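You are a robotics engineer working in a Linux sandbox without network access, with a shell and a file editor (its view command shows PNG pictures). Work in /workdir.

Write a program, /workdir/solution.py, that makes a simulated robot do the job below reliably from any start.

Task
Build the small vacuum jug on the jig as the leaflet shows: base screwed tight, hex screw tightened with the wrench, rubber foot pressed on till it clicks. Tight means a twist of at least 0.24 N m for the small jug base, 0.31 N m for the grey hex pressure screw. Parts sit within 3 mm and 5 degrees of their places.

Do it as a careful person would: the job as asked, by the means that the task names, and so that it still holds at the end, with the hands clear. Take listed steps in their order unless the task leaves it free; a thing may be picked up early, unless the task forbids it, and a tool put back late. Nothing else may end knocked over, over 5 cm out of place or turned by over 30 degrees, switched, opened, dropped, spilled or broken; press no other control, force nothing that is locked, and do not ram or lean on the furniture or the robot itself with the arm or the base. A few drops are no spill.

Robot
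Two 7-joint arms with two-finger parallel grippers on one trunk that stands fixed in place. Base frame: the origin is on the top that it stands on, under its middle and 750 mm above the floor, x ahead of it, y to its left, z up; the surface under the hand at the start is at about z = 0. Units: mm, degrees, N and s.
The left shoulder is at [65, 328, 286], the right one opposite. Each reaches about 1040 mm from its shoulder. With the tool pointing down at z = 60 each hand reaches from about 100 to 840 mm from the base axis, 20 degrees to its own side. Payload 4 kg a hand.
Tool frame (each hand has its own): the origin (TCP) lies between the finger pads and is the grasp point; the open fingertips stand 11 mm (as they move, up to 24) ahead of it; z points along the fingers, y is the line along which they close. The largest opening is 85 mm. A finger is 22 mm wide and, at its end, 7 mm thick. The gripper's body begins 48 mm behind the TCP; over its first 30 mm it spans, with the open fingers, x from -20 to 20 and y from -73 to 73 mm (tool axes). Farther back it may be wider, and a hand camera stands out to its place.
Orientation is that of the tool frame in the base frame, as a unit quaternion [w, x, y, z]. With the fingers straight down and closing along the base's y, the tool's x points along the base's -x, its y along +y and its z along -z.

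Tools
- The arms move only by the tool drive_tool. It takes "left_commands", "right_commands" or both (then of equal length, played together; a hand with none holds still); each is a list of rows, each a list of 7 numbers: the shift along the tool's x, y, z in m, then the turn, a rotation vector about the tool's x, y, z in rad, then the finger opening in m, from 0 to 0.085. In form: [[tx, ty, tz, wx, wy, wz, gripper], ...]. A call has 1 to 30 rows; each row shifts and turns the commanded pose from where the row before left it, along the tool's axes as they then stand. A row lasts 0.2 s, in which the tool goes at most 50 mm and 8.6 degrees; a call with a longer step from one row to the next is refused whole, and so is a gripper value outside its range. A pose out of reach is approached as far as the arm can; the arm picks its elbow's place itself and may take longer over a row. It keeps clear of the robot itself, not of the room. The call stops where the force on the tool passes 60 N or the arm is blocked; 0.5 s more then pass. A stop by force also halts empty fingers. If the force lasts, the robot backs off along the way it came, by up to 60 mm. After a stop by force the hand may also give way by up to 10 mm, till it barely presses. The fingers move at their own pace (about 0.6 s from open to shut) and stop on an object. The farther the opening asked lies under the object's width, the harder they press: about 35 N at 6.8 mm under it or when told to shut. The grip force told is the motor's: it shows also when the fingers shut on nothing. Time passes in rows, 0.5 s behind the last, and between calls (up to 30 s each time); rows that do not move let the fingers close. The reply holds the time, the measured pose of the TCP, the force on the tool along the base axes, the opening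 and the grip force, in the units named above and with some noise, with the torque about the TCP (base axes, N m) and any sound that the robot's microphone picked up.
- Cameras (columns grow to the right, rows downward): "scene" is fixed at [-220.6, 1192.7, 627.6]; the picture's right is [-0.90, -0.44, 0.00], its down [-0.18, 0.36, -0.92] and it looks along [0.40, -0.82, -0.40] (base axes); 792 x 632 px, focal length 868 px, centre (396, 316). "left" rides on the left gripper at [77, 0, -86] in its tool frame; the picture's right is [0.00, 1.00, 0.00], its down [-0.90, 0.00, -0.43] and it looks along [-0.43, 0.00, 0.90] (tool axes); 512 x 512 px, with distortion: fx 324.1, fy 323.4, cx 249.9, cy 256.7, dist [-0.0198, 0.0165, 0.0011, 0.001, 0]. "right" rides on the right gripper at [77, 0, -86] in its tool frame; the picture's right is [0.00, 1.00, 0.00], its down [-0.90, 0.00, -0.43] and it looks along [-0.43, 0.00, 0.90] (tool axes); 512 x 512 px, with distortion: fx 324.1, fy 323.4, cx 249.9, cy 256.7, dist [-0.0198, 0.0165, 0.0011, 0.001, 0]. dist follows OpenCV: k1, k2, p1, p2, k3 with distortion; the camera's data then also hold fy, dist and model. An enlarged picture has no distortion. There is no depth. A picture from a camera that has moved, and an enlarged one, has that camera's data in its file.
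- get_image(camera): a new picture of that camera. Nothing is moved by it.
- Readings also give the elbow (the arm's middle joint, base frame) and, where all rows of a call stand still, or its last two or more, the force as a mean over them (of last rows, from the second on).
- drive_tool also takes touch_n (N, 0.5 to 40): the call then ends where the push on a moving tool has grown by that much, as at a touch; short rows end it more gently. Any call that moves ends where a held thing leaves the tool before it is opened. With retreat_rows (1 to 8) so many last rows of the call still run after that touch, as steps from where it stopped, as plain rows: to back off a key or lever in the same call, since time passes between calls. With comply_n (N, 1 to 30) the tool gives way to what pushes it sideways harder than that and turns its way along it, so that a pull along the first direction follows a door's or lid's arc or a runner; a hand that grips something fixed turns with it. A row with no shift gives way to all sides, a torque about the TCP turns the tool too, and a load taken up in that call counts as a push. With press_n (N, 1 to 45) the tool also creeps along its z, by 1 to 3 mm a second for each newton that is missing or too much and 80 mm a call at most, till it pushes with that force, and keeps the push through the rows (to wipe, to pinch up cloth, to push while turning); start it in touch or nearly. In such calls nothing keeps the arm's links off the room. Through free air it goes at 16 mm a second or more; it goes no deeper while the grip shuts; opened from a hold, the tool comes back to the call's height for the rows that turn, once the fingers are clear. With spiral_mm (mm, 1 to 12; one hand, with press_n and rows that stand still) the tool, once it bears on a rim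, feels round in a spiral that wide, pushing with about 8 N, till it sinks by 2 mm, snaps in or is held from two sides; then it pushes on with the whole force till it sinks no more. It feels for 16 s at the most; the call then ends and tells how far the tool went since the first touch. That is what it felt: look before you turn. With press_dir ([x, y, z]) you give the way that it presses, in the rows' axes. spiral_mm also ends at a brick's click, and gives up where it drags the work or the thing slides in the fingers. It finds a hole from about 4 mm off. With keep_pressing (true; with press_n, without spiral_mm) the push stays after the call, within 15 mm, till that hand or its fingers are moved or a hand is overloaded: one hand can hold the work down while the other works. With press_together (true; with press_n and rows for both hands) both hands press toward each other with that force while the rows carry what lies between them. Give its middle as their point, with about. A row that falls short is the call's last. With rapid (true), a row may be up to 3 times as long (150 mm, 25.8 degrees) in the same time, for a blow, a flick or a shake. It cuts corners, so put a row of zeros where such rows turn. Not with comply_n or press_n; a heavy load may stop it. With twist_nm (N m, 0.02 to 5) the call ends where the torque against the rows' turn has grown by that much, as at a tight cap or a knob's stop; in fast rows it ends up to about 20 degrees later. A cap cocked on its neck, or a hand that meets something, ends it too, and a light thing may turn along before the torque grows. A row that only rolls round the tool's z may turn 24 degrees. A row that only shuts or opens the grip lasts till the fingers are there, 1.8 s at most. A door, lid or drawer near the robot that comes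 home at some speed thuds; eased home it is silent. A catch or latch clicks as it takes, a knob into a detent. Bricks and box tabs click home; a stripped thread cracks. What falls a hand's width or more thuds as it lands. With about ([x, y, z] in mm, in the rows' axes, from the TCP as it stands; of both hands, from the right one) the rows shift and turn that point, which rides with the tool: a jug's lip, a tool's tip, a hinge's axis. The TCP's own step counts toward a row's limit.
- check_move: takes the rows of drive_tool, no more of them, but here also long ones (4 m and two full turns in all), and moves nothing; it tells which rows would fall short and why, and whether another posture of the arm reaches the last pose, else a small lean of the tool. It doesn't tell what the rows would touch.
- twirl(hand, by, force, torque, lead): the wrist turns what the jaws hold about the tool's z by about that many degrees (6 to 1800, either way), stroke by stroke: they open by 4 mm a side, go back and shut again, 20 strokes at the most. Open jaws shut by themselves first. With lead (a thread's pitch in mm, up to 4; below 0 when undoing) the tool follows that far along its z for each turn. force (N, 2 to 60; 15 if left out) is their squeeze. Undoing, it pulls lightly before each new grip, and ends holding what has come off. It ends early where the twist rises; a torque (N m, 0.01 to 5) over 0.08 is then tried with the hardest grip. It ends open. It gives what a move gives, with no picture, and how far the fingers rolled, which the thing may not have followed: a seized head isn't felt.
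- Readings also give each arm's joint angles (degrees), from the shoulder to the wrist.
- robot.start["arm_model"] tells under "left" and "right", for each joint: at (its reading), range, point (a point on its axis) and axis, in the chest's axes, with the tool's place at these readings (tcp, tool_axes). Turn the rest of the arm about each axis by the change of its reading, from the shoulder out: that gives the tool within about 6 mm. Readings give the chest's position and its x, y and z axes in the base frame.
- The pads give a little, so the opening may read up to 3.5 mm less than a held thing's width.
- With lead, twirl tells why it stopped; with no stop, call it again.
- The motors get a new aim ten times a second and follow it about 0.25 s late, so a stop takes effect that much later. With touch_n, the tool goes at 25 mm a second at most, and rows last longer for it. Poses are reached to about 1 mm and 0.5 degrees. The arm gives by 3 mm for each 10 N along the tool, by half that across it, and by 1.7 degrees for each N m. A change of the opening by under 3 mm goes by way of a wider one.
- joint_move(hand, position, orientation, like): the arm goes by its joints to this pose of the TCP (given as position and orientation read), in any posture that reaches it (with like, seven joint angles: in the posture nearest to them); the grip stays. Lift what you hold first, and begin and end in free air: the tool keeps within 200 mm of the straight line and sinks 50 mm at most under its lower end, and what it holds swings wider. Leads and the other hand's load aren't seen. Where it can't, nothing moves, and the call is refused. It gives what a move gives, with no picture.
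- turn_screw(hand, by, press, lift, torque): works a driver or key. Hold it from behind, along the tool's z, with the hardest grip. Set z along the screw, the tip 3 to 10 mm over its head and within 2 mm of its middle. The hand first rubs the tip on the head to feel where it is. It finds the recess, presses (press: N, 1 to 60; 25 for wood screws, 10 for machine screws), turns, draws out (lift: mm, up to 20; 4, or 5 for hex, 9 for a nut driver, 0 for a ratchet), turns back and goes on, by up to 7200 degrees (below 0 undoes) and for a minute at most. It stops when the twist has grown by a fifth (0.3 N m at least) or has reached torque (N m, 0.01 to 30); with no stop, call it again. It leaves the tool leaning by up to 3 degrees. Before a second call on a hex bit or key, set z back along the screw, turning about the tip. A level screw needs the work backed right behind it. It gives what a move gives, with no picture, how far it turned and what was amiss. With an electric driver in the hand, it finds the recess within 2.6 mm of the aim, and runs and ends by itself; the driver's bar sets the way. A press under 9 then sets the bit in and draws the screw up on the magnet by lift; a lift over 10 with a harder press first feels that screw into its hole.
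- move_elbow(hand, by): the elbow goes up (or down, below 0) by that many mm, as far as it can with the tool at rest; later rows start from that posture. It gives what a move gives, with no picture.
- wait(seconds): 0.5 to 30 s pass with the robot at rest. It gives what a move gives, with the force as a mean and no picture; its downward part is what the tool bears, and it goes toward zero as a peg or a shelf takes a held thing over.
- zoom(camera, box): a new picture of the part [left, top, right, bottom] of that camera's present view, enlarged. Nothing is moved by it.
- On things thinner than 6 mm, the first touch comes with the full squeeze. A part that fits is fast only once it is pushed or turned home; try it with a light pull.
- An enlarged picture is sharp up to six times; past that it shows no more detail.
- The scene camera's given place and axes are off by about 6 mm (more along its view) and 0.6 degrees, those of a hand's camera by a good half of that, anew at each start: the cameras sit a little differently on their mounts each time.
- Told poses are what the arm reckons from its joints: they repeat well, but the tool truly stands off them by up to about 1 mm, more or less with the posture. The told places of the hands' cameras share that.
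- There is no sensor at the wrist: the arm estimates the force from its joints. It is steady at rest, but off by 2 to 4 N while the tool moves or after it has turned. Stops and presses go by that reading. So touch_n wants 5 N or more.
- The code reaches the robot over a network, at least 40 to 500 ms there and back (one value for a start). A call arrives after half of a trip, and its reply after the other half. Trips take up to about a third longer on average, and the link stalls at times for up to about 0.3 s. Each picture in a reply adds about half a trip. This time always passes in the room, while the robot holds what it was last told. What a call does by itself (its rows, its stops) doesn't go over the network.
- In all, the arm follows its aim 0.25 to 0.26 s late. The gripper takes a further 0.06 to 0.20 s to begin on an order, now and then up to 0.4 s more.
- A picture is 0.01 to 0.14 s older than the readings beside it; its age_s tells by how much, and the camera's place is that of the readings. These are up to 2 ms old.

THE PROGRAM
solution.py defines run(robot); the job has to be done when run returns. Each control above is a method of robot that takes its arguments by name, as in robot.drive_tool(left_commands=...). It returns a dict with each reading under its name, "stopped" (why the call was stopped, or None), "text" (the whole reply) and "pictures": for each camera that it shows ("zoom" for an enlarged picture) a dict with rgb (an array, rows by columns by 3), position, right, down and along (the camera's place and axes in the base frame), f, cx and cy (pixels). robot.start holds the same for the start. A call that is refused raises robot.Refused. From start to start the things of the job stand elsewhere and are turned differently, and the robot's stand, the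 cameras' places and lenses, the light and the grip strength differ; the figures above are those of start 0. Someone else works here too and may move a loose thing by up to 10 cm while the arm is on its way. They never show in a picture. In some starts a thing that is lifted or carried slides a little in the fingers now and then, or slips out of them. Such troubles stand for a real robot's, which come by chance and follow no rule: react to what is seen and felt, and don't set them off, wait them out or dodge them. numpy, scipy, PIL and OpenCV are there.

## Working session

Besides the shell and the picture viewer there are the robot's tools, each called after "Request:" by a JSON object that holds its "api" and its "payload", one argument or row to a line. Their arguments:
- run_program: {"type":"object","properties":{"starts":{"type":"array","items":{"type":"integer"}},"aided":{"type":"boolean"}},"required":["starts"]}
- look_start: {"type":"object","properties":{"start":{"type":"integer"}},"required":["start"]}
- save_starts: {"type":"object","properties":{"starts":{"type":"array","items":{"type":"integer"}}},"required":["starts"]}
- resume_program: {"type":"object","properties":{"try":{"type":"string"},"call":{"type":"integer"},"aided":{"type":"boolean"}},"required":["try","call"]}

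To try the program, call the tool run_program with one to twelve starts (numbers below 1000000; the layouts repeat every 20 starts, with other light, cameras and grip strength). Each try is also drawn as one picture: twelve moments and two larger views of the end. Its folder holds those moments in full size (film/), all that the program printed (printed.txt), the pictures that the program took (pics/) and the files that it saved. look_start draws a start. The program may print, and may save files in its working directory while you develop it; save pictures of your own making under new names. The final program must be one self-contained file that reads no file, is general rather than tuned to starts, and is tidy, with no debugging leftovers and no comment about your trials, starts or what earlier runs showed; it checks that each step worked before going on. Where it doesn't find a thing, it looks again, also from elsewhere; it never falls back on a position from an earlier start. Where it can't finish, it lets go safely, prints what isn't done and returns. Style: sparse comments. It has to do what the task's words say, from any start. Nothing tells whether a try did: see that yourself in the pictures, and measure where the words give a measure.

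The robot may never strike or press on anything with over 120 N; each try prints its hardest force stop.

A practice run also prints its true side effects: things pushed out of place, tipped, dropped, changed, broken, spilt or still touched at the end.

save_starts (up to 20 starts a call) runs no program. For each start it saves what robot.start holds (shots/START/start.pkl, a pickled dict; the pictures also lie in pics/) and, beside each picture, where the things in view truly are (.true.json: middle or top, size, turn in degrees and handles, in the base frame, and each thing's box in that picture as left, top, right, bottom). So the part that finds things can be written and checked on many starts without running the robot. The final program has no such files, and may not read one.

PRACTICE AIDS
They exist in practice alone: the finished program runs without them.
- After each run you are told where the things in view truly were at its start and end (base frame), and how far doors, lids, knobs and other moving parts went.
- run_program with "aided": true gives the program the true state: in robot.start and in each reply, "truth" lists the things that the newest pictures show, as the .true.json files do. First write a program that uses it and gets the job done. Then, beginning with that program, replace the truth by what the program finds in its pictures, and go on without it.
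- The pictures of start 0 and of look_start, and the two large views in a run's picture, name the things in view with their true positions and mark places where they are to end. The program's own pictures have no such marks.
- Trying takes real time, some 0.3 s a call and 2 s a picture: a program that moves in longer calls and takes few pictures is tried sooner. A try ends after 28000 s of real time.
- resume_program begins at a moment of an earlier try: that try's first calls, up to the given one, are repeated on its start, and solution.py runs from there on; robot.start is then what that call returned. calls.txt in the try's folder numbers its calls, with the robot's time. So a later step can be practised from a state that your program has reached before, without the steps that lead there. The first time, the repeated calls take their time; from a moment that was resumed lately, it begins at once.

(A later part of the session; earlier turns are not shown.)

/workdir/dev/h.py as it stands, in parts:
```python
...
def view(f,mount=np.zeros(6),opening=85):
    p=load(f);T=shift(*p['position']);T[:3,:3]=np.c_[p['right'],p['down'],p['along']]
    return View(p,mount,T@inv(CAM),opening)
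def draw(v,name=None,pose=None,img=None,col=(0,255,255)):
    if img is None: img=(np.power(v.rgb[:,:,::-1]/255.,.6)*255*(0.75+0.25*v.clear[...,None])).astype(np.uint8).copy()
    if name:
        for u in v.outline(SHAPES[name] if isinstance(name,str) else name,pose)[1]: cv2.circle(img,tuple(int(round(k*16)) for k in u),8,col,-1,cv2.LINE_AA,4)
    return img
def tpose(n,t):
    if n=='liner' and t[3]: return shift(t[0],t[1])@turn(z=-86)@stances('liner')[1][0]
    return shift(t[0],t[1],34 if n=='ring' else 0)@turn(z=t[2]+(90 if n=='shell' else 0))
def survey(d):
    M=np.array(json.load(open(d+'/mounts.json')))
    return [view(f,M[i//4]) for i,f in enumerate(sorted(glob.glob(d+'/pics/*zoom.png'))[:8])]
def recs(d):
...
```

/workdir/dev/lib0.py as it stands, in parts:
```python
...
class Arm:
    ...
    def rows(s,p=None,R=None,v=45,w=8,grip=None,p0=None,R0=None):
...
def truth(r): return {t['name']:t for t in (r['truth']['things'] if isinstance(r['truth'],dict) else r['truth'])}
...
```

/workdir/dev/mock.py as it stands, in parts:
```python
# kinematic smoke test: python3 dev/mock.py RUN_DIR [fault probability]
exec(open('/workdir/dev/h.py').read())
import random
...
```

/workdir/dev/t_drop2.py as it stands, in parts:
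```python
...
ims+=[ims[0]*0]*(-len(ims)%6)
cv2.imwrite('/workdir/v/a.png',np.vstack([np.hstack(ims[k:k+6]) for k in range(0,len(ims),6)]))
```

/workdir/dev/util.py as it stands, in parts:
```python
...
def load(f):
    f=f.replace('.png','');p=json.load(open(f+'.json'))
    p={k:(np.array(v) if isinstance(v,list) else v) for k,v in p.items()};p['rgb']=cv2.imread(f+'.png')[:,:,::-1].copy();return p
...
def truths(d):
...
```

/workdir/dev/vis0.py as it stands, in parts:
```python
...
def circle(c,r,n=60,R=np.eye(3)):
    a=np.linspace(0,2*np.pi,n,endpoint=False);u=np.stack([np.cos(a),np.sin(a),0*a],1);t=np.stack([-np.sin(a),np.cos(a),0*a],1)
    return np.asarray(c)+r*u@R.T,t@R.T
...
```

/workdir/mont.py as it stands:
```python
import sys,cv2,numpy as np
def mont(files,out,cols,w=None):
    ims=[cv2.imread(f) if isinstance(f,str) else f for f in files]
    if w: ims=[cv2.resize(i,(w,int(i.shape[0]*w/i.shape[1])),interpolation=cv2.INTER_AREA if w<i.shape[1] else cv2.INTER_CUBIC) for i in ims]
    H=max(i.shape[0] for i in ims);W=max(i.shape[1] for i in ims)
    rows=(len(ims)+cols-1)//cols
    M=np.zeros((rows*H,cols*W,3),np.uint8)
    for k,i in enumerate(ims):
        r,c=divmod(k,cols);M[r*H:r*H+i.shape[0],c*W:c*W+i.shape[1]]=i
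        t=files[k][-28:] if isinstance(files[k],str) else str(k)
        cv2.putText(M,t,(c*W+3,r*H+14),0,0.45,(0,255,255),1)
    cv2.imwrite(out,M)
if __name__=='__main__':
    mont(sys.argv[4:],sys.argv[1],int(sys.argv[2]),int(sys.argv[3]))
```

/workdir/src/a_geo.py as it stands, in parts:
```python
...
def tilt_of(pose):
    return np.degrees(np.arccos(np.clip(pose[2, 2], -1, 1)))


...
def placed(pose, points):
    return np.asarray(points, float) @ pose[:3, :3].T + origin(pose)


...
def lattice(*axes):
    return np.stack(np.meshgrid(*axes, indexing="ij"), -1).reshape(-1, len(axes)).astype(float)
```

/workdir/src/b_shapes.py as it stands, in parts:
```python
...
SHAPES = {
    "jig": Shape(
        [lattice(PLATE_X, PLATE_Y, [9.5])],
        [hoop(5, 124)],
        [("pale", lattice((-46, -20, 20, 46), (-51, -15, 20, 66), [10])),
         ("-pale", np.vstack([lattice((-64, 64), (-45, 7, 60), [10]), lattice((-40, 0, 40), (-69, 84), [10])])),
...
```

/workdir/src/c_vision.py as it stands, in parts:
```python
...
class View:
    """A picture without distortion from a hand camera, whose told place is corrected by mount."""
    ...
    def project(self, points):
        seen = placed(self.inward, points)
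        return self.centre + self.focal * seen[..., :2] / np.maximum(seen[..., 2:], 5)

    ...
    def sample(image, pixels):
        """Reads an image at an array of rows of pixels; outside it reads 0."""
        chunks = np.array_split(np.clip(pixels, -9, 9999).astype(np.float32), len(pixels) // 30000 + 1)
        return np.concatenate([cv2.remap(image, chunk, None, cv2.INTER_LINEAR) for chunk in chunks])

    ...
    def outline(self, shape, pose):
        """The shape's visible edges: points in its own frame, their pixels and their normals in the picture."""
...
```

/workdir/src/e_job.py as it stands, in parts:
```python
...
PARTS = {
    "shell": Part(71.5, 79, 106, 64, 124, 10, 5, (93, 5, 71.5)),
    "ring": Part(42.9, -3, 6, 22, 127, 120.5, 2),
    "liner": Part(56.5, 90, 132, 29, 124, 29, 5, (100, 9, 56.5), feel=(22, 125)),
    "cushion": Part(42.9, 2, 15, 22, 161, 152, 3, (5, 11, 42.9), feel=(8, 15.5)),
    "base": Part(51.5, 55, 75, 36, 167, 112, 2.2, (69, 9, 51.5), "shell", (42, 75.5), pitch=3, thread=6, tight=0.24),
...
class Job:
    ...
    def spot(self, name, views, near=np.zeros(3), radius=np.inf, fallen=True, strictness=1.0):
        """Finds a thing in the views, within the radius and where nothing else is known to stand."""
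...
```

View /workdir/runs/025_start6/film.png

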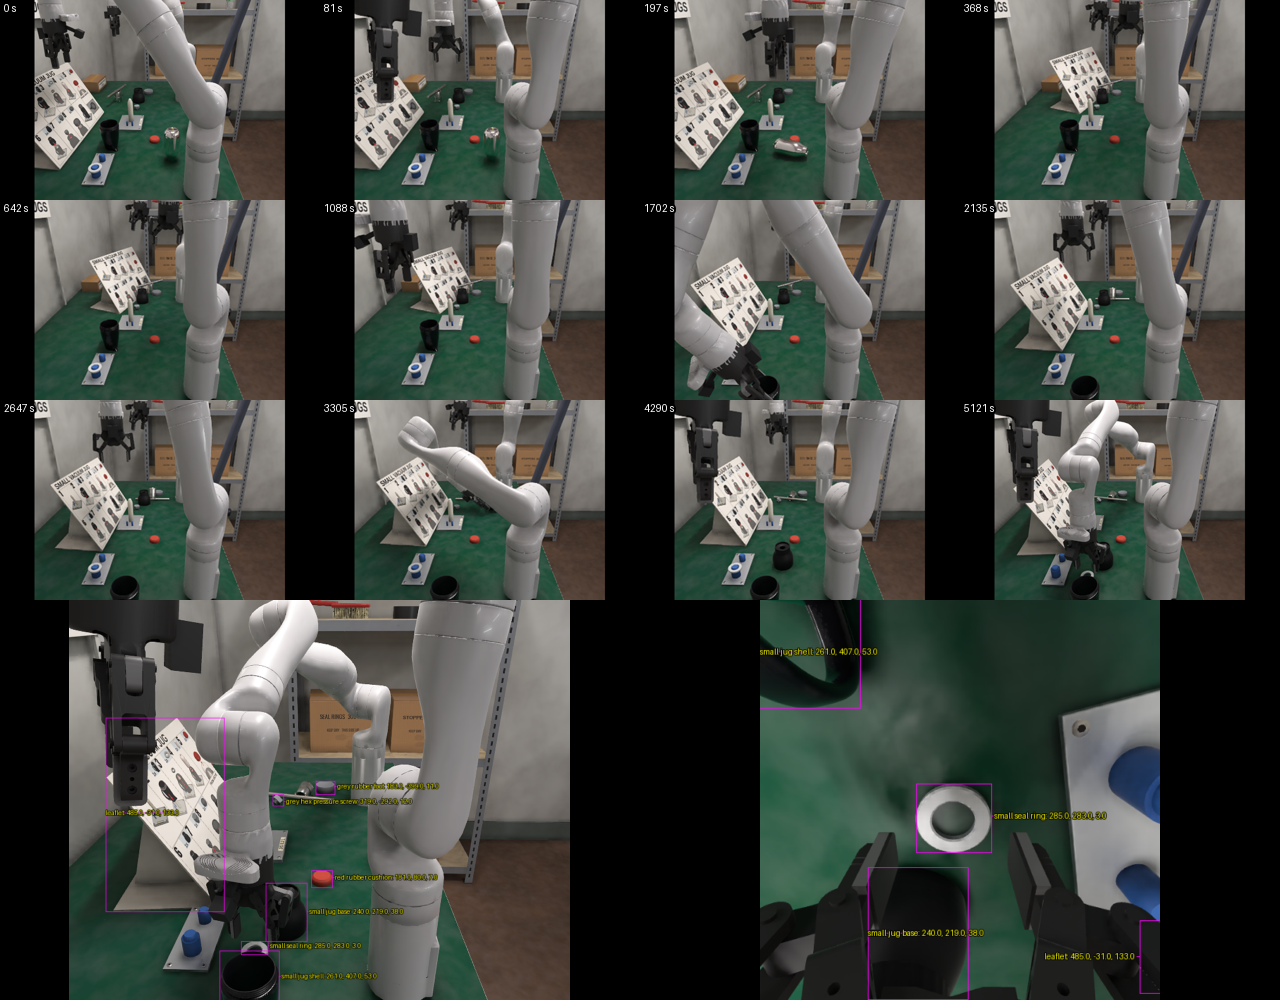

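```bash
cd /workdir && cat > dev/t_spot.py <<'E'
exec(open('/workdir/dev/h.py').read())
def spots(pat):
    out=[]
    for d in sorted(glob.glob(f'/workdir/runs/{pat}/spots.pkl')):
        dd=os.path.dirname(d);fs=sorted(glob.glob(dd+'/pics/*zoom.png'),key=lambda f:int(os.path.basename(f).split('_')[0]))
        for i,r in enumerate(pickle.load(open(d,'rb'))):
            r['id']=dd.split('/')[-1].replace('_start','/')+f'#{i}';r['dir']=dd
            if max(v['zoom'] for v in r['views'])>=len(fs):continue
            for v in r['views']:v['file']=fs[v['zoom']]
            r['kind']='survey' if not r['a'] else 'close' if r['a'][1]<100 else 'local' if r['a'][1]<1000 else 'global'
            out.append(r)
    return out
def dviews(r):return [View(load(v['file']),v['mount'],v['tool'],v['opening']) for v in r['views']]
def mid(n,p):return placed(p,[0,11*(n=='shell'),PARTS[n].height/2])
def good(r,p):
    t=r['true'];tl=t['tilt'] if r['name']!='ring' else 0
    return p is not None and abs(tilt_of(p)-tl)<20 and norm(mid(r['name'],p)-t['centre'])<(8 if r['kind']=='close' else 15)
def crop(r,V,p=None,txt=''):
    c=np.array(r['true']['centre'],float)
    best=max(V,key=lambda v:-norm(v.project(c)-[256,200])-1000*(1-v.sample(v.clear,v.project(c)[None,None])[0,0]))
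    u=best.project(c);h=best.focal*(max(r['true']['size'])*.6+20)/placed(best.inward,c)[2]
    im=draw(best);M=np.array([[128/h,0,128-u[0]*128/h],[0,128/h,128-u[1]*128/h]]);im=cv2.warpAffine(im,M,(256,256),flags=cv2.INTER_CUBIC)
    if p is not None:
        for q in best.outline(SHAPES[r['name']],p)[1]:cv2.circle(im,tuple(int(k*16) for k in M@np.r_[q,1]),10,(0,255,255),-1,cv2.LINE_AA,4)
    cv2.putText(im,r['id'][1:]+' '+txt,(4,18),0,.55,(0,255,255),1);return im
def sheet(ims,cols=6):
    ims=ims+[ims[0]*0]*(-len(ims)%cols);cv2.imwrite('/workdir/v/a.png',np.vstack([np.hstack(ims[k:k+cols]) for k in range(0,len(ims),cols)]))
_cd=candidates;CAND=[]
def candidates(*a):
    CAND[:]=_cd(*a);return CAND
def respot(r,V,**k):
    j=Job.__new__(Job);j.things=dict(r['things']);j.clutter=r['clutter'];j.doubts=defaultdict(list)
    j.spot(r['name'],V,*r['a'],**{**r['k'],**k});return j.things.get(r['name'])
def uniq(S):
    seen=set()
    for r in S:
        if not r['true'] or r['name']=='jig':continue
        key=(r['dir'],r['name'],r['kind'],*np.round(np.array(r['true']['centre'])/15))
        if key not in seen and r['true']['centre'][2]>0:seen.add(key);yield r
E
cat > /tmp/a.py <<'E'
exec(open('/workdir/dev/t_spot.py').read())
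S=spots('025*');ims=[]
print(len(S),[len(glob.glob(d+'/pics/*zoom.png')) for d in glob.glob('runs/025*')])
S=[r for r in S if r['kind'] in('close','local') and norm((np.array(r['true']['centre'])-r['a'][0])[:2])<r['a'][1]]
for r in uniq(S):
    if good(r,r['found']):continue
    V=dviews(r);n=r['name'];t0=time.time();p=respot(r,V);c=np.array(r['true']['centre'])
    cl=r['clutter'];h=cl[norm(cl[:,:2]-c[:2],axis=1)<12,2].max(initial=0)
    print(r['id'],r['kind'],n,'t',r['true']['tilt'],c,'clutter',int(h),len(r['doubts']),'|',*[f"{int(100*s)}:t{tilt_of(q):.0f}d{norm(mid(n,q)-c):.0f}" for s,q in CAND[:4]],'| true',[int(100*s) for s,q in CAND if good(r,q)][:1],f'{time.time()-t0:.0f}s',flush=True)
    G=[q for s,q in CAND if norm(mid(n,q)-c)<30]
    ims.append(crop(r,V,G[0] if G else None,r['kind']))
sheet(ims)
E
python3 /tmp/a.py
```

```text
607 [597, 607, 498, 620]
025/3#58 local wrench t 150 [ 302. -148.   32.] clutter 0 2 | 8:t150d321 7:t150d259 7:t150d286 7:t150d299 | true [] 26s
025/3#78 local wrench t 150 [ 228. -642.   32.] clutter 0 12 | 2:t150d43 1:t150d116 1:t0d15 1:t150d66 | true [] 9s
025/3#154 local ring t 80 [369. 285.  28.] clutter 36 1 | 6:t0d20 6:t0d77 4:t0d28 2:t0d71 | true [] 0s
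025/3#157 close ring t 80 [369. 285.  28.] clutter 36 2 | 3:t0d18 1:t0d27 1:t0d28 1:t0d31 | true [] 1s
025/6#51 local wrench t 0 [ 262. -439.   36.] clutter 0 1 | 5:t0d27 5:t95d282 4:t150d285 4:t150d269 | true [] 18s
025/6#52 close wrench t 0 [ 262. -439.   36.] clutter 0 1 | 10:t0d12 6:t95d25 5:t95d25 4:t95d42 | true [] 13s
025/6#53 local wrench t 150 [ 242. -338.   32.] clutter 0 2 | 6:t0d200 5:t150d225 4:t150d25 4:t95d178 | true [] 11s
025/6#66 close wrench t 150 [ 242. -338.   32.] clutter 0 8 | 3:t150d2 3:t150d2 2:t150d24 2:t150d24 | true [3] 12s
025/6#110 close screw t 61 [ 319. -292.   12.] clutter 0 1 | 8:t61d2 7:t90d2 5:t61d3 4:t90d5 | true [8] 11s
025/7#10 close liner t 90 [500. -52.  28.] clutter 0 1 | 7:t90d12 7:t90d13 4:t90d4 3:t90d9 | true [4] 4s
025/7#12 close liner t 90 [504. -52.  28.] clutter 0 2 | 3:t90d2 3:t90d12 2:t90d20 2:t90d9 | true [3] 5s
```

View /workdir/v/a.png

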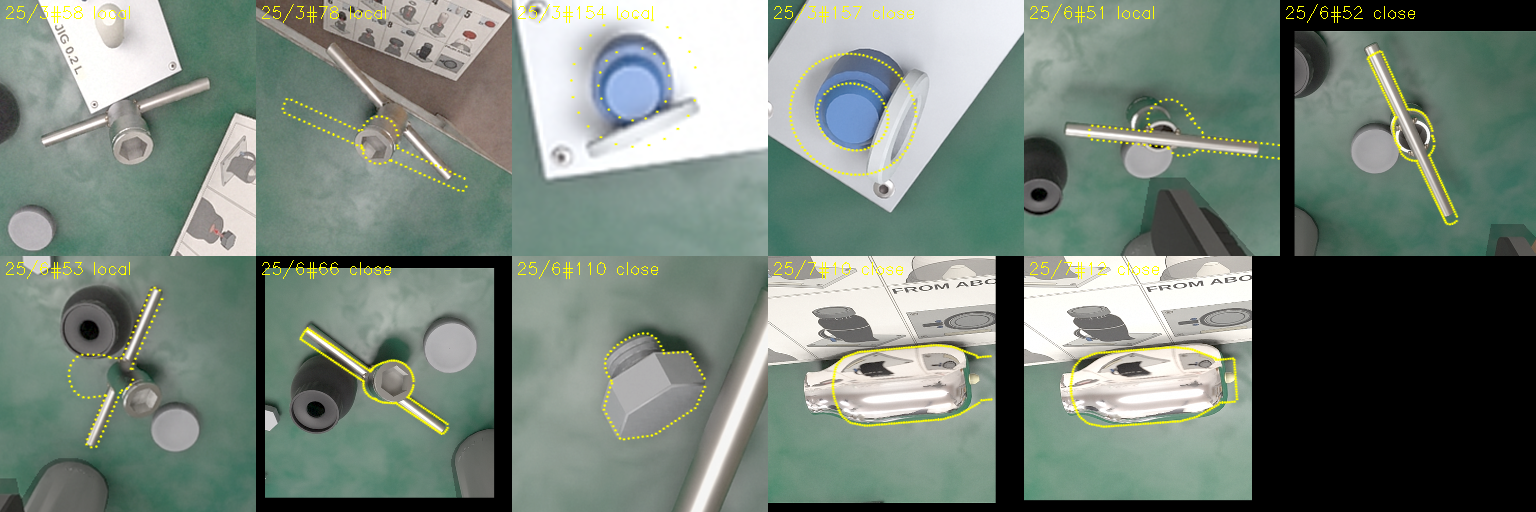

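```bash
cd /workdir && sed -n '/===== base/,/===== foot/p' runs/025_start2/log.txt | cut -c1-200 | sed -n 6,22p;  sed -n '/===== screw/,/===== cush/p' runs/025_start2/log.txt | cut -c1-200 | sed -n 2,30p; sed -n '/===== base/,/===== foot/p' runs/025_start3/log.txt | cut -c1-200 | sed -n 6,24p; sed -n '/===== ring/,$p' runs/025_start7/log.txt | cut -c1-200 | sed -n 6,22p;  cat > /tmp/a.py <<'E'
exec(open('/workdir/dev/t_spot.py').read())
S={r['id']:r for r in spots('025*')};rows=[]
for k in ['025/3#58','025/6#53','025/6#66','025/6#110']:
    V=dviews(S[k]);row=[]
    for v in V:
        c=v.colours;row+=[cv2.resize(draw(v),(256,256)),cv2.resize((np.dstack([c['pale'],c['bench'],c['dark']])*255).astype(np.uint8),(256,256))]
        r,g,b=cv2.split(np.log(cv2.GaussianBlur(v.rgb,(0,0),1)+8));m=v.clear>0;print(k,np.percentile((r-g)[m],[10,30,50,70,90]),np.percentile((b-g)[m],[10,30,50,70,90]),np.percentile(v.rgb[...,1][m],[10,50,90]))
    rows.append(np.hstack(row))
cv2.imwrite('v/a.png',np.vstack(rows))
E
python3 /tmp/a.py
```

```text
[708 2402s]     ! ['stops so far: 2, the hardest at 61 N'] [308.8, -104.5, 75.3] F [-1.3, 0.7, 0.0] Mz -0.16 op 65.2
[709 2404s]    ! ['stops so far: 2, the hardest at 61 N'] [309.0, -104.5, 75.7] F [-0.6, 0.7, 0.3] Mz -0.13 op 51.7
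[710 2405s]    ! ['stops so far: 2, the hardest at 61 N'] [309.0, -104.5, 100.0] F [-0.4, -1.2, -1.5] Mz -0.33 op 51.7
[710 2405s]  took base op 51.7 [ 27  25 -20 124  15  34 -12] Tbas[308, -106, 62] y-171 t0 z25
[710 2405s] picked base op 51.7 gf 40.4 [ 27  25 -20 124  15  34 -12]
[711 2407s]  ! ['stops so far: 2, the hardest at 61 N'] [309.3, -104.1, 221.9] F [0.0, -1.0, -1.8] Mz -0.27 op 51.7
[712 2408s]  ! ['stops so far: 2, the hardest at 61 N'] [309.8, -104.6, 221.5] F [0.0, 0.2, -0.6] Mz -0.18 op 51.7
[713 2410s]  SLIDE base [227.8  44.8 269.1 113.0] tool [ 309.3 -104.7  301.6]
[713 2410s]  ! ['heard: thud', 'stops so far: 2, the hardest at 61 N'] [309.3, -104.7, 301.6] F [0.1, 0.0, 0.2] Mz -0.32 op 85.3
[714 2411s]  ! ['stops so far: 2, the hardest at 61 N'] [309.2, -104.6, 300.7] F [-0.3, -0.2, -0.2] Mz -0.25 op 85.3
[715 2413s]   ! ['stops so far: 2, the hardest at 61 N'] [309.5, -104.2, 348.5] F [0.7, 0.2, -0.1] Mz -0.32 op 85.3
[715 2413s] freed
[716 2415s]     ! ['stops so far: 2, the hardest at 61 N'] [369.6, -170.1, 329.8] F [-0.3, 0.6, -0.4] Mz -0.09 op 85.3
[718 2419s]     ! ['stops so far: 2, the hardest at 61 N'] [317.6, -96.7, 329.4] F [0.1, -2.0, -0.3] Mz -0.14 op 85.3
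[720 2422s]     ! ['stops so far: 2, the hardest at 61 N'] [249.6, -37.3, 329.7] F [-0.1, -1.2, -0.9] Mz -0.19 op 85.3
[721 2422s]   spot base {'strictness': 0.4} None ['1t102', '1t102', '1t102', '1t102'] Tbas[544, 67, 33] y71 t102 z-21 # 72
[721 2422s]   spot base {'strictness': 0.4} None ['1t102', '1t102', '1t102', '1t102'] Tbas[544, 67, 33] y71 t102 z-21 # 73
[1039 3380s]   plan screw 0.3 right pick [ 38.3 423.7  35.8  24.5   0.0] place [ 54.2 454.7 206.8   5.8   0.0] [326.1  38.7 171.0] y-0.1 t0
[1040 3383s]   ! ['left hand out of reach, approached as far as the arm can: row 4 (row 4: the arm would meet the other arm; short by 20.0 mm and 0.0 degrees)', 'stops so far: 2, the hardest at 61 N']
[1041 3390s]    ! ['stops so far: 2, the hardest at 61 N'] [359.3, 459.1, 378.6] F [1.0, -0.8, -0.6] Mz -0.09 op 70.0
[1042 3391s]    ! ['stops so far: 2, the hardest at 61 N'] [331.4, 482.9, 392.0] F [0.5, -1.2, 0.4] Mz -0.11 op 70.0
[1043 3392s]    ! ['stops so far: 2, the hardest at 61 N'] [328.5, 486.1, 390.2] F [0.0, -0.2, 0.2] Mz -0.01 op 70.0
[1044 3398s]    ! ['stops so far: 2, the hardest at 61 N'] [392.1, -67.1, 89.5] F [-0.7, -1.5, -1.2] Mz -0.19 op 85.3
[1045 3398s]  sight screw True 0.49 [393.2 -67.7   0.0] y3.6 t0 d [ 0.6 -0.1  0.0  0.8] Tscr[393, -67, 11] y4 t0 z0 z# 371
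[1046 3402s]     ! ['stops so far: 2, the hardest at 61 N'] [393.9, -68.5, 35.8] F [-0.8, 0.7, 1.7] Mz 0.18 op 42.0
[1047 3403s]    ! ['stops so far: 2, the hardest at 61 N'] [393.9, -68.5, 36.1] F [-0.6, 0.6, 2.3] Mz 0.15 op 26.7
[1048 3405s]    ! ['stops so far: 2, the hardest at 61 N'] [394.0, -68.3, 61.4] F [-0.1, 0.1, 1.4] Mz -0.04 op 26.7
[1048 3405s]  took screw op 26.7 [ 24  38 -20 109  21  37   6] Tscr[394, -68, 36] y3 t1 z25
[1048 3405s] picked screw op 26.7 gf 38.5 [ 24  38 -20 109  21  37   6]
[1049 3406s]  ! ['stops so far: 2, the hardest at 61 N'] [393.7, -69.0, 117.7] F [0.9, 1.4, 1.8] Mz -0.01 op 26.7
[1050 3408s]  ! ['stops so far: 2, the hardest at 61 N'] [393.8, -68.5, 118.1] F [1.1, 1.3, 1.5] Mz -0.12 op 26.7
[1051 3410s]  SLIDE screw [ 32.4  -4.5 169.9 179.0] tool [393.3 -68.4 197.1]
[1051 3410s]  ! ['stops so far: 2, the hardest at 61 N'] [393.3, -68.4, 197.1] F [-0.1, 0.7, 2.1] Mz -0.08 op 85.3
[1052 3411s]  ! ['stops so far: 2, the hardest at 61 N'] [393.2, -68.5, 197.0] F [-0.1, 0.7, 2.2] Mz -0.08 op 85.3
[1053 3412s]   ! ['stops so far: 2, the hardest at 61 N'] [394.1, -68.6, 232.4] F [-0.7, 0.5, 2.1] Mz 0.01 op 85.3
[1053 3412s] freed
[1054 3414s]    ! ['stops so far: 2, the hardest at 61 N'] [393.7, -68.5, 299.8] F [0.8, 0.0, 0.9] Mz -0.03 op 85.3
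[1055 3417s]     ! ['stops so far: 2, the hardest at 61 N'] [445.4, -137.3, 329.1] F [0.3, -0.2, 1.9] Mz -0.08 op 85.3
[1057 3420s]     ! ['stops so far: 2, the hardest at 61 N'] [396.6, -62.1, 329.7] F [0.0, -0.2, 0.8] Mz 0.1 op 85.3
[1059 3423s]     ! ['stops so far: 2, the hardest at 61 N'] [333.2, 2.1, 330.0] F [1.5, 1.3, 0.6] Mz -0.02 op 85.3
[1060 3423s]   spot screw {'strictness': 0.4} [421.2  -8.1  22.0] y-66.0 t180 ['27t180', '20t61', '20t61', '20t61'] Tscr[420, -6, 11] y-69 t180 z0 # 99
[1061 3433s]     ! ['stops so far: 2, the hardest at 61 N'] [475.3, -81.3, 329.5] F [0.5, 0.3, 2.0] Mz 0.08 op 85.3
[1063 3436s]     ! ['stops so far: 2, the hardest at 61 N'] [420.7, -7.9, 329.6] F [0.5, 0.2, 2.8] Mz 0.21 op 85.3
[1065 3438s]     ! ['stops so far: 2, the hardest at 61 N'] [355.0, 53.3, 331.1] F [-0.2, 0.9, 1.7] Mz -0.07 op 85.3
[1066 3438s]   spot screw {'strictness': 0.8} [420.5  -8.0  22.0] y-68.8 t180 ['14t180', '10t0', '8t90', '7t61'] Tscr[420, -6, 11] y-69 t180 z0 # 100
[1066 3438s]   plan screw None
[1032 3175s]     ! ['stops so far: 1, the hardest at 81 N'] [162.8, -70.2, 75.4] F [0.0, -0.6, 3.4] Mz 0.12 op 65.2
[1033 3176s]    ! ['stops so far: 1, the hardest at 81 N'] [162.7, -69.9, 75.2] F [-1.9, -2.8, 4.5] Mz 0.16 op 51.6
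[1034 3178s]    ! ['stops so far: 1, the hardest at 81 N'] [162.8, -70.0, 100.5] F [1.8, -0.7, 0.3] Mz 0.0 op 51.6
[1034 3178s]  took base op 51.6 [ 57  33 -27 110  22  42 -21] Tbas[163, -69, 63] y112 t0 z25
[1034 3178s] picked base op 51.6 gf 23.8 [ 57  33 -27 110  22  42 -21]
[1035 3179s]  ! ['stops so far: 1, the hardest at 81 N'] [162.8, -69.9, 212.1] F [-0.4, -0.3, 2.9] Mz 0.01 op 51.6
[1036 3180s]  ! ['stops so far: 1, the hardest at 81 N'] [163.1, -69.6, 211.2] F [1.6, -1.0, 1.6] Mz 0.0 op 51.6
[1037 3182s]  SLIDE base [135.7   9.0 305.0 111.0] tool [162.6 -70.0 292.2]
[1037 3182s]  MOVED screw [  50.0 -139.0    4.0] Tscr[285, -473, 15] y-49 t52 z-7 tool [163.1 -69.6 211.2]
[1037 3182s]  ! ['heard: thud', 'stops so far: 1, the hardest at 81 N'] [162.6, -70.0, 292.2] F [0.0, -0.4, 3.1] Mz -0.04 op 85.2
[1038 3182s]  MOVED screw [ 6.0 -7.0 -4.0] Tscr[291, -480, 11] y-171 t180 z0 tool [162.6 -70.0 292.2]
[1038 3182s]  ! ['stops so far: 1, the hardest at 81 N'] [162.7, -70.0, 291.7] F [1.3, 0.1, 2.6] Mz -0.15 op 84.8
[1039 3184s]   MOVED base [-20.0  -2.0   0.0] Tbas[170, -346, 33] y9 t102 z-23 tool [162.7 -70.0 291.7]
[1039 3184s]   ! ['stops so far: 1, the hardest at 81 N'] [163.0, -70.2, 346.4] F [1.0, 0.2, 2.1] Mz -0.11 op 84.8
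[1039 3184s] freed
[1040 3190s]     ! ['stops so far: 1, the hardest at 81 N'] [330.7, 483.6, 392.0] F [1.4, -1.4, 2.7] Mz 0.14 op 84.8
[1041 3191s]     ! ['stops so far: 1, the hardest at 81 N'] [328.3, 485.2, 389.0] F [0.5, 0.0, 2.8] Mz 0.03 op 84.8
[1042 3195s]     ! ['stops so far: 1, the hardest at 81 N'] [243.4, -152.6, 331.6] F [0.5, 0.6, 1.7] Mz 0.07 op 85.2
[1043 3196s]     ! ['stops so far: 1, the hardest at 81 N'] [243.8, -152.6, 330.0] F [0.6, 0.3, 2.3] Mz 0.12 op 85.2
[1087 3034s]  SLIDE ring [-92.1  -4.5 222.1 164.0] tool [383.1 386.0 256.6]
[1087 3034s]  ! ['heard: thud'] [383.1, 386.0, 256.6] F [0.5, 1.3, 1.8] Mz -0.12 op 84.8
[1089 3036s] freed
[1096 3044s]   spot ring {'strictness': 0.4} [338.1 377.9   0.0] y0.0 t0 ['16t0', '9t0', '5t0', '4t0'] Trin[341, 379, 7] y-88 t168 z0 # 84
[1102 3053s]   spot ring {'strictness': 0.8} [339.0 378.7   0.0] y0.0 t0 ['16t0', '1t0', '1t0', '1t0'] Trin[341, 379, 7] y-88 t168 z0 # 85
[1102 3053s]   plan ring 19.0 left pick [  9.9 283.2  23.3   5.1   0.0] place [-47.8 391.4 143.8   2.8   0.0] [323.1  40.2 120.5] y-59.9 t0
[1104 3057s]  sight ring False 0.14 [336.9 378.4   0.0] y0.0 t0 d [-2.1 -0.3  0.0  0.0] Trin[341, 379, 7] y-88 t168 z0 z# 336
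[1111 3066s]   spot ring {'strictness': 0.4} [337.9 378.3   0.0] y0.0 t0 ['21t0', '9t0', '7t0', '5t0'] Trin[341, 379, 7] y-88 t168 z0 # 86
[1117 3075s]   spot ring {'strictness': 0.8} [339.1 378.1   0.0] y0.0 t0 ['14t0', '2t0', '1t0', '1t0'] Trin[341, 379, 7] y-88 t168 z0 # 87
[1117 3075s]   plan ring 19.7 left pick [  9.8 283.2  23.3 -24.8   0.0] place [-47.8 391.4 143.8  -7.2   0.0] [323.1  40.2 120.5] y-39.9 t0
[1120 3080s]  sight ring False 0.13 [338.3 379.5   0.0] y0.0 t0 d [-0.8  1.4  0.0  0.0] Trin[341, 379, 7] y-88 t168 z0 z# 343
[1127 3089s]   spot ring {'strictness': 0.4} [339.0 378.7   0.0] y0.0 t0 ['21t0', '9t0', '7t0', '4t0'] Trin[341, 379, 7] y-88 t168 z0 # 88
[1133 3098s]   spot ring {'strictness': 0.8} [339.1 378.2   0.0] y0.0 t0 ['16t0', '2t0', '1t0', '1t0'] Trin[341, 379, 7] y-88 t168 z0 # 89
[1133 3098s]   plan ring 19.5 left pick [  9.8 283.2  23.3 -24.8   0.0] place [-47.8 391.4 143.8  -7.2   0.0] [323.1  40.2 120.5] y-39.9 t0
[1135 3102s]  sight ring False 0.13 [338.7 379.7   0.0] y0.0 t0 d [-0.4  1.4  0.0  0.0] Trin[341, 379, 7] y-88 t168 z0 z# 350
[1142 3110s]   spot ring {'strictness': 0.4} [382.8 386.0  34.0] y0.0 t0 ['20t0', '9t0', '7t0', '5t0'] Trin[341, 379, 7] y-88 t168 z0 # 90
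[1148 3119s]   spot ring {'strictness': 0.8} None ['3t0', '2t0', '2t0', '1t0'] Trin[341, 379, 7] y-88 t168 z0 # 91
025/3#58 [-0.52 -0.32  0.05  0.06  0.08] [-0.22 -0.16 -0.06 -0.04 -0.02] [ 52.  96. 218.]
025/3#58 [-0.49 -0.26  0.04  0.06  0.09] [-0.21 -0.14 -0.07 -0.04 -0.01] [ 57.  99. 223.]
025/3#58 [-0.59 -0.41 -0.18  0.05  0.07] [-0.25 -0.19 -0.13 -0.04 -0.01] [ 61.  93. 230.]
025/6#53 [-0.65 -0.49 -0.38 -0.21  0.2 ] [-0.27 -0.21 -0.18 -0.14 -0.09] [52. 66. 85.]
025/6#53 [-0.58 -0.44 -0.34 -0.02  0.22] [-0.27 -0.21 -0.18 -0.15 -0.09] [47. 71. 96.]
025/6#53 [-0.64 -0.49 -0.37 -0.11  0.21] [-0.27 -0.22 -0.19 -0.15 -0.05] [ 47.  67. 102.]
025/6#66 [-0.48 -0.37 -0.25 -0.15  0.01] [-0.21 -0.18 -0.14 -0.1  -0.04] [ 47.  90. 118.]
025/6#66 [-0.5  -0.34 -0.26 -0.17  0.01] [-0.21 -0.17 -0.14 -0.11 -0.04] [ 54.  86. 114.]
025/6#66 [-0.64 -0.49 -0.36 -0.22  0.  ] [-0.25 -0.22 -0.18 -0.13 -0.05] [ 42.  67. 104.]
025/6#110 [-0.37 -0.3  -0.22 -0.13  0.03] [-0.2  -0.17 -0.14 -0.1  -0.06] [ 68.  93. 123.]
025/6#110 [-0.28 -0.22 -0.18 -0.14  0.01] [-0.17 -0.13 -0.12 -0.1  -0.06] [ 67.  91. 122.]
025/6#110 [-0.57 -0.43 -0.34 -0.28  0.03] [-0.25 -0.22 -0.18 -0.15 -0.06] [ 57.  70. 132.]
```

View /workdir/v/a.png

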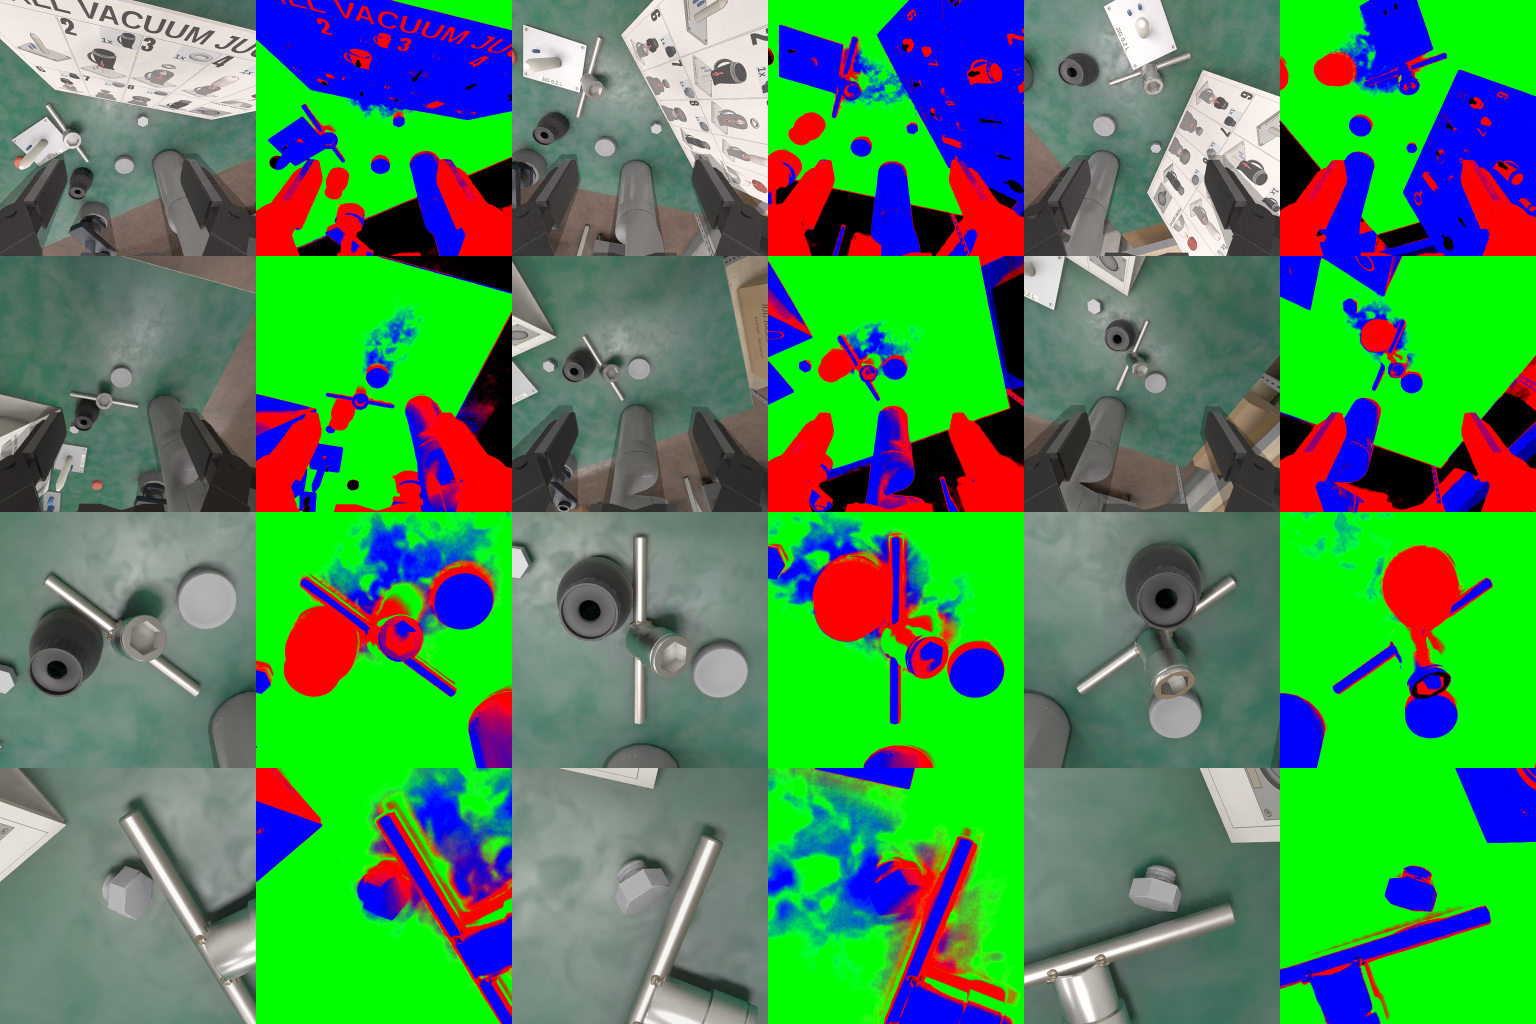

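```bash
cd /workdir && sed -n '/===== screw/,/===== cush/p' runs/025_start2/log.txt | grep -v "stops so far" | cut -c1-200 | sed -n 7,14p; cat > /tmp/a.py <<'E'
exec(open('/workdir/dev/h.py').read())
done=set();rows=[]
for d in sorted(glob.glob('runs/0[12]*_start*'))[::-1]:
    s=d.split('start')[1]
    if s in done or not os.path.exists(d+'/mounts.json') or not os.path.exists(d+'/truth.json'):continue
    done.add(s);T=truths(d);V=survey(d);fs=sorted(glob.glob(d+'/pics/*zoom.png'));M=np.array(json.load(open(d+'/mounts.json')))
    for a in (0,1):
        J=[view(f,M[a]) for f in fs[12-4*a:16-4*a]];jp=tpose('jig',T['jig'])
        def col(vs,pts):
            o=[]
            for v in vs:
                px=v.project(pts)[None];c=np.log(v.sample(cv2.GaussianBlur(v.rgb,(0,0),1),px)[0]+8)[v.sample(v.clear,px)[0]>.99];o.append(np.c_[c[:,0]-c[:,1],c[:,2]-c[:,1],np.exp(c[:,1])])
            return np.vstack(o)
        w=np.median(col(J,placed(jp,SHAPES['jig'].spots[0][1])),0);w2=np.median(col(V[4*a:4*a+4],placed(jp,SHAPES['jig'].spots[0][1])),0)
        r=[w[0],w[2]/100,w2[0],w2[2]/100]
        for n in ('foot','screw','base','ring','wrench'):
            c=col(V[4*a:4*a+4],placed(tpose(n,T[n]),SHAPES[n].spots[0][1])) if n in T else [];r.append(np.median(c[:,0]) if len(c) else np.nan)
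        cells=lattice(range(150,440,6),range(-400,400,6),[0]);P=np.array([t[:2] for t in T.values()]);cells=cells[norm(cells[:,None,:2]-P,axis=2).min(1)>125]
        c=col(V[4*a:4*a+4],cells);r+=[np.median(c[:,0]),np.percentile(c[:,0],97)];rows.append(r)
R=np.array(rows);print(len(R),'plate lvl plate2 lvl2 foot screw base ring wrench bench glare')
print(np.nanpercentile(R,[0,10,50,90,100],axis=0));print(np.nanpercentile(R-R[:,:1],[0,10,50,90,100],axis=0))
E
python3 /tmp/a.py 2>&1 | tail -12
```

```text
[1053 3412s] freed
[1060 3423s]   spot screw {'strictness': 0.4} [421.2  -8.1  22.0] y-66.0 t180 ['27t180', '20t61', '20t61', '20t61'] Tscr[420, -6, 11] y-69 t180 z0 # 99
[1066 3438s]   spot screw {'strictness': 0.8} [420.5  -8.0  22.0] y-68.8 t180 ['14t180', '10t0', '8t90', '7t61'] Tscr[420, -6, 11] y-69 t180 z0 # 100
[1066 3438s]   plan screw None
[1066 3438s]   plan screw 13.9 left pick [-71.2 446.0  26.5  92.4 -45.0] place [-90.0 497.8  26.7 -30.0  45.0] [171.8  25.7  13.3] y-101.6 t90
[1072 3485s]  sight screw True 0.21 [420.3  -5.3  22.0] y-68.7 t180 d [-0.2  2.7  0.0  0.1] Tscr[420, -6, 11] y-69 t180 z0 z# 378
[1073 3489s]   EXC reach  Blocked('the left hand did not get where it was sent')
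[1073 3489s]  EXC take ('screw',) Blocked('the left hand did not get where it was sent')
Traceback (most recent call last):
  File "/tmp/a.py", line 14, in <module>
    w=np.median(col(J,placed(jp,SHAPES['jig'].spots[0][1])),0);w2=np.median(col(V[4*a:4*a+4],placed(jp,SHAPES['jig'].spots[0][1])),0)
                ~~~^^^^^^^^^^^^^^^^^^^^^^^^^^^^^^^^^^^^^^^^
  File "/tmp/a.py", line 13, in col
    return np.vstack(o)
           ~~~~~~~~~^^^
ValueError: need at least one array to concatenate
```

```bash
cd /workdir && grep -E "^\[1073 " runs/025_start2/log.txt | cut -c1-250 | head -1; sed -i 's/    for a in (0,1):/    for a in (0,1) if len(fs)>15 else ():/' /tmp/a.py; python3 /tmp/a.py 2>&1 | tail -12
```

```text
[1073 3489s]     ! ['stops so far: 2, the hardest at 61 N', 'r10: touch'] [407.4, -11.3, 55.9] F [-0.3, -2.5, -0.3] Mz 0.21 op 44.8
44 plate lvl plate2 lvl2 foot screw base ring wrench bench glare
[[-0.04  1.64 -0.03  1.79 -0.03 -0.04 -0.1  -0.04  0.   -0.56 -0.31]
 [-0.03  1.71 -0.02  1.84 -0.03 -0.03 -0.04 -0.03  0.01 -0.49 -0.25]
 [ 0.01  1.86  0.01  2.04 -0.   -0.    0.01 -0.01  0.03 -0.43 -0.19]
 [ 0.04  2.01  0.04  2.23  0.04  0.04  0.05  0.03  0.07 -0.35 -0.11]
 [ 0.06  2.14  0.06  2.44  0.06  0.06  0.09  0.04  0.09 -0.29  0.06]]
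[[ 0.    1.66 -0.01  1.77 -0.01 -0.01 -0.08 -0.01  0.02 -0.54 -0.29]
 [ 0.    1.69 -0.    1.86 -0.01 -0.01 -0.02 -0.01  0.02 -0.5  -0.24]
 [ 0.    1.86 -0.    2.03 -0.   -0.    0.01 -0.    0.03 -0.43 -0.18]
 [ 0.    2.01  0.01  2.22  0.   -0.    0.02 -0.    0.04 -0.37 -0.15]
 [ 0.    2.14  0.01  2.44  0.    0.    0.03 -0.    0.04 -0.31  0.02]]
```

```bash
cd /workdir && cat > /tmp/b.py <<'E'
s=open('/tmp/a.py').read()
s=s.replace("r=[w[0],w[2]/100,w2[0],w2[2]/100]","""
        if not os.path.exists(f'shots/{s}/start.pkl'):continue
        im=pickle.load(open(f'shots/{s}/start.pkl','rb'))['pictures'][('left','right')[a]]['rgb'].astype(float);r=[w[0],w[1]]
        for m in (np.vstack([im[440:500,10:70],im[440:500,-70:-10]]).mean((0,1)),np.mean([np.vstack([v.rgb[440:500,10:70],v.rgb[440:500,-70:-10]]).mean((0,1)) for v in V[4*a:4*a+4]],0)):r+=[np.log(m[0]/m[1])-w[0],np.log(m[2]/m[1])-w[1],m[1]/100]
        rows.append(r);continue""")
s=s[:s.index('R=np.array(rows)')]+"np.set_printoptions(precision=3);print(np.percentile(rows,[0,10,50,90,100],axis=0))"
exec(s)
E
python3 /tmp/b.py
```

```text
[[-0.038 -0.059 -0.012 -0.081  0.196 -0.003 -0.111  0.253]
 [-0.026 -0.032 -0.003 -0.056  0.263  0.018 -0.07   0.298]
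 [ 0.008  0.005  0.015 -0.029  0.341  0.031 -0.044  0.345]
 [ 0.04   0.042  0.027 -0.011  0.518  0.044 -0.028  0.39 ]
 [ 0.06   0.077  0.037 -0.007  0.745  0.071 -0.019  0.432]]
```

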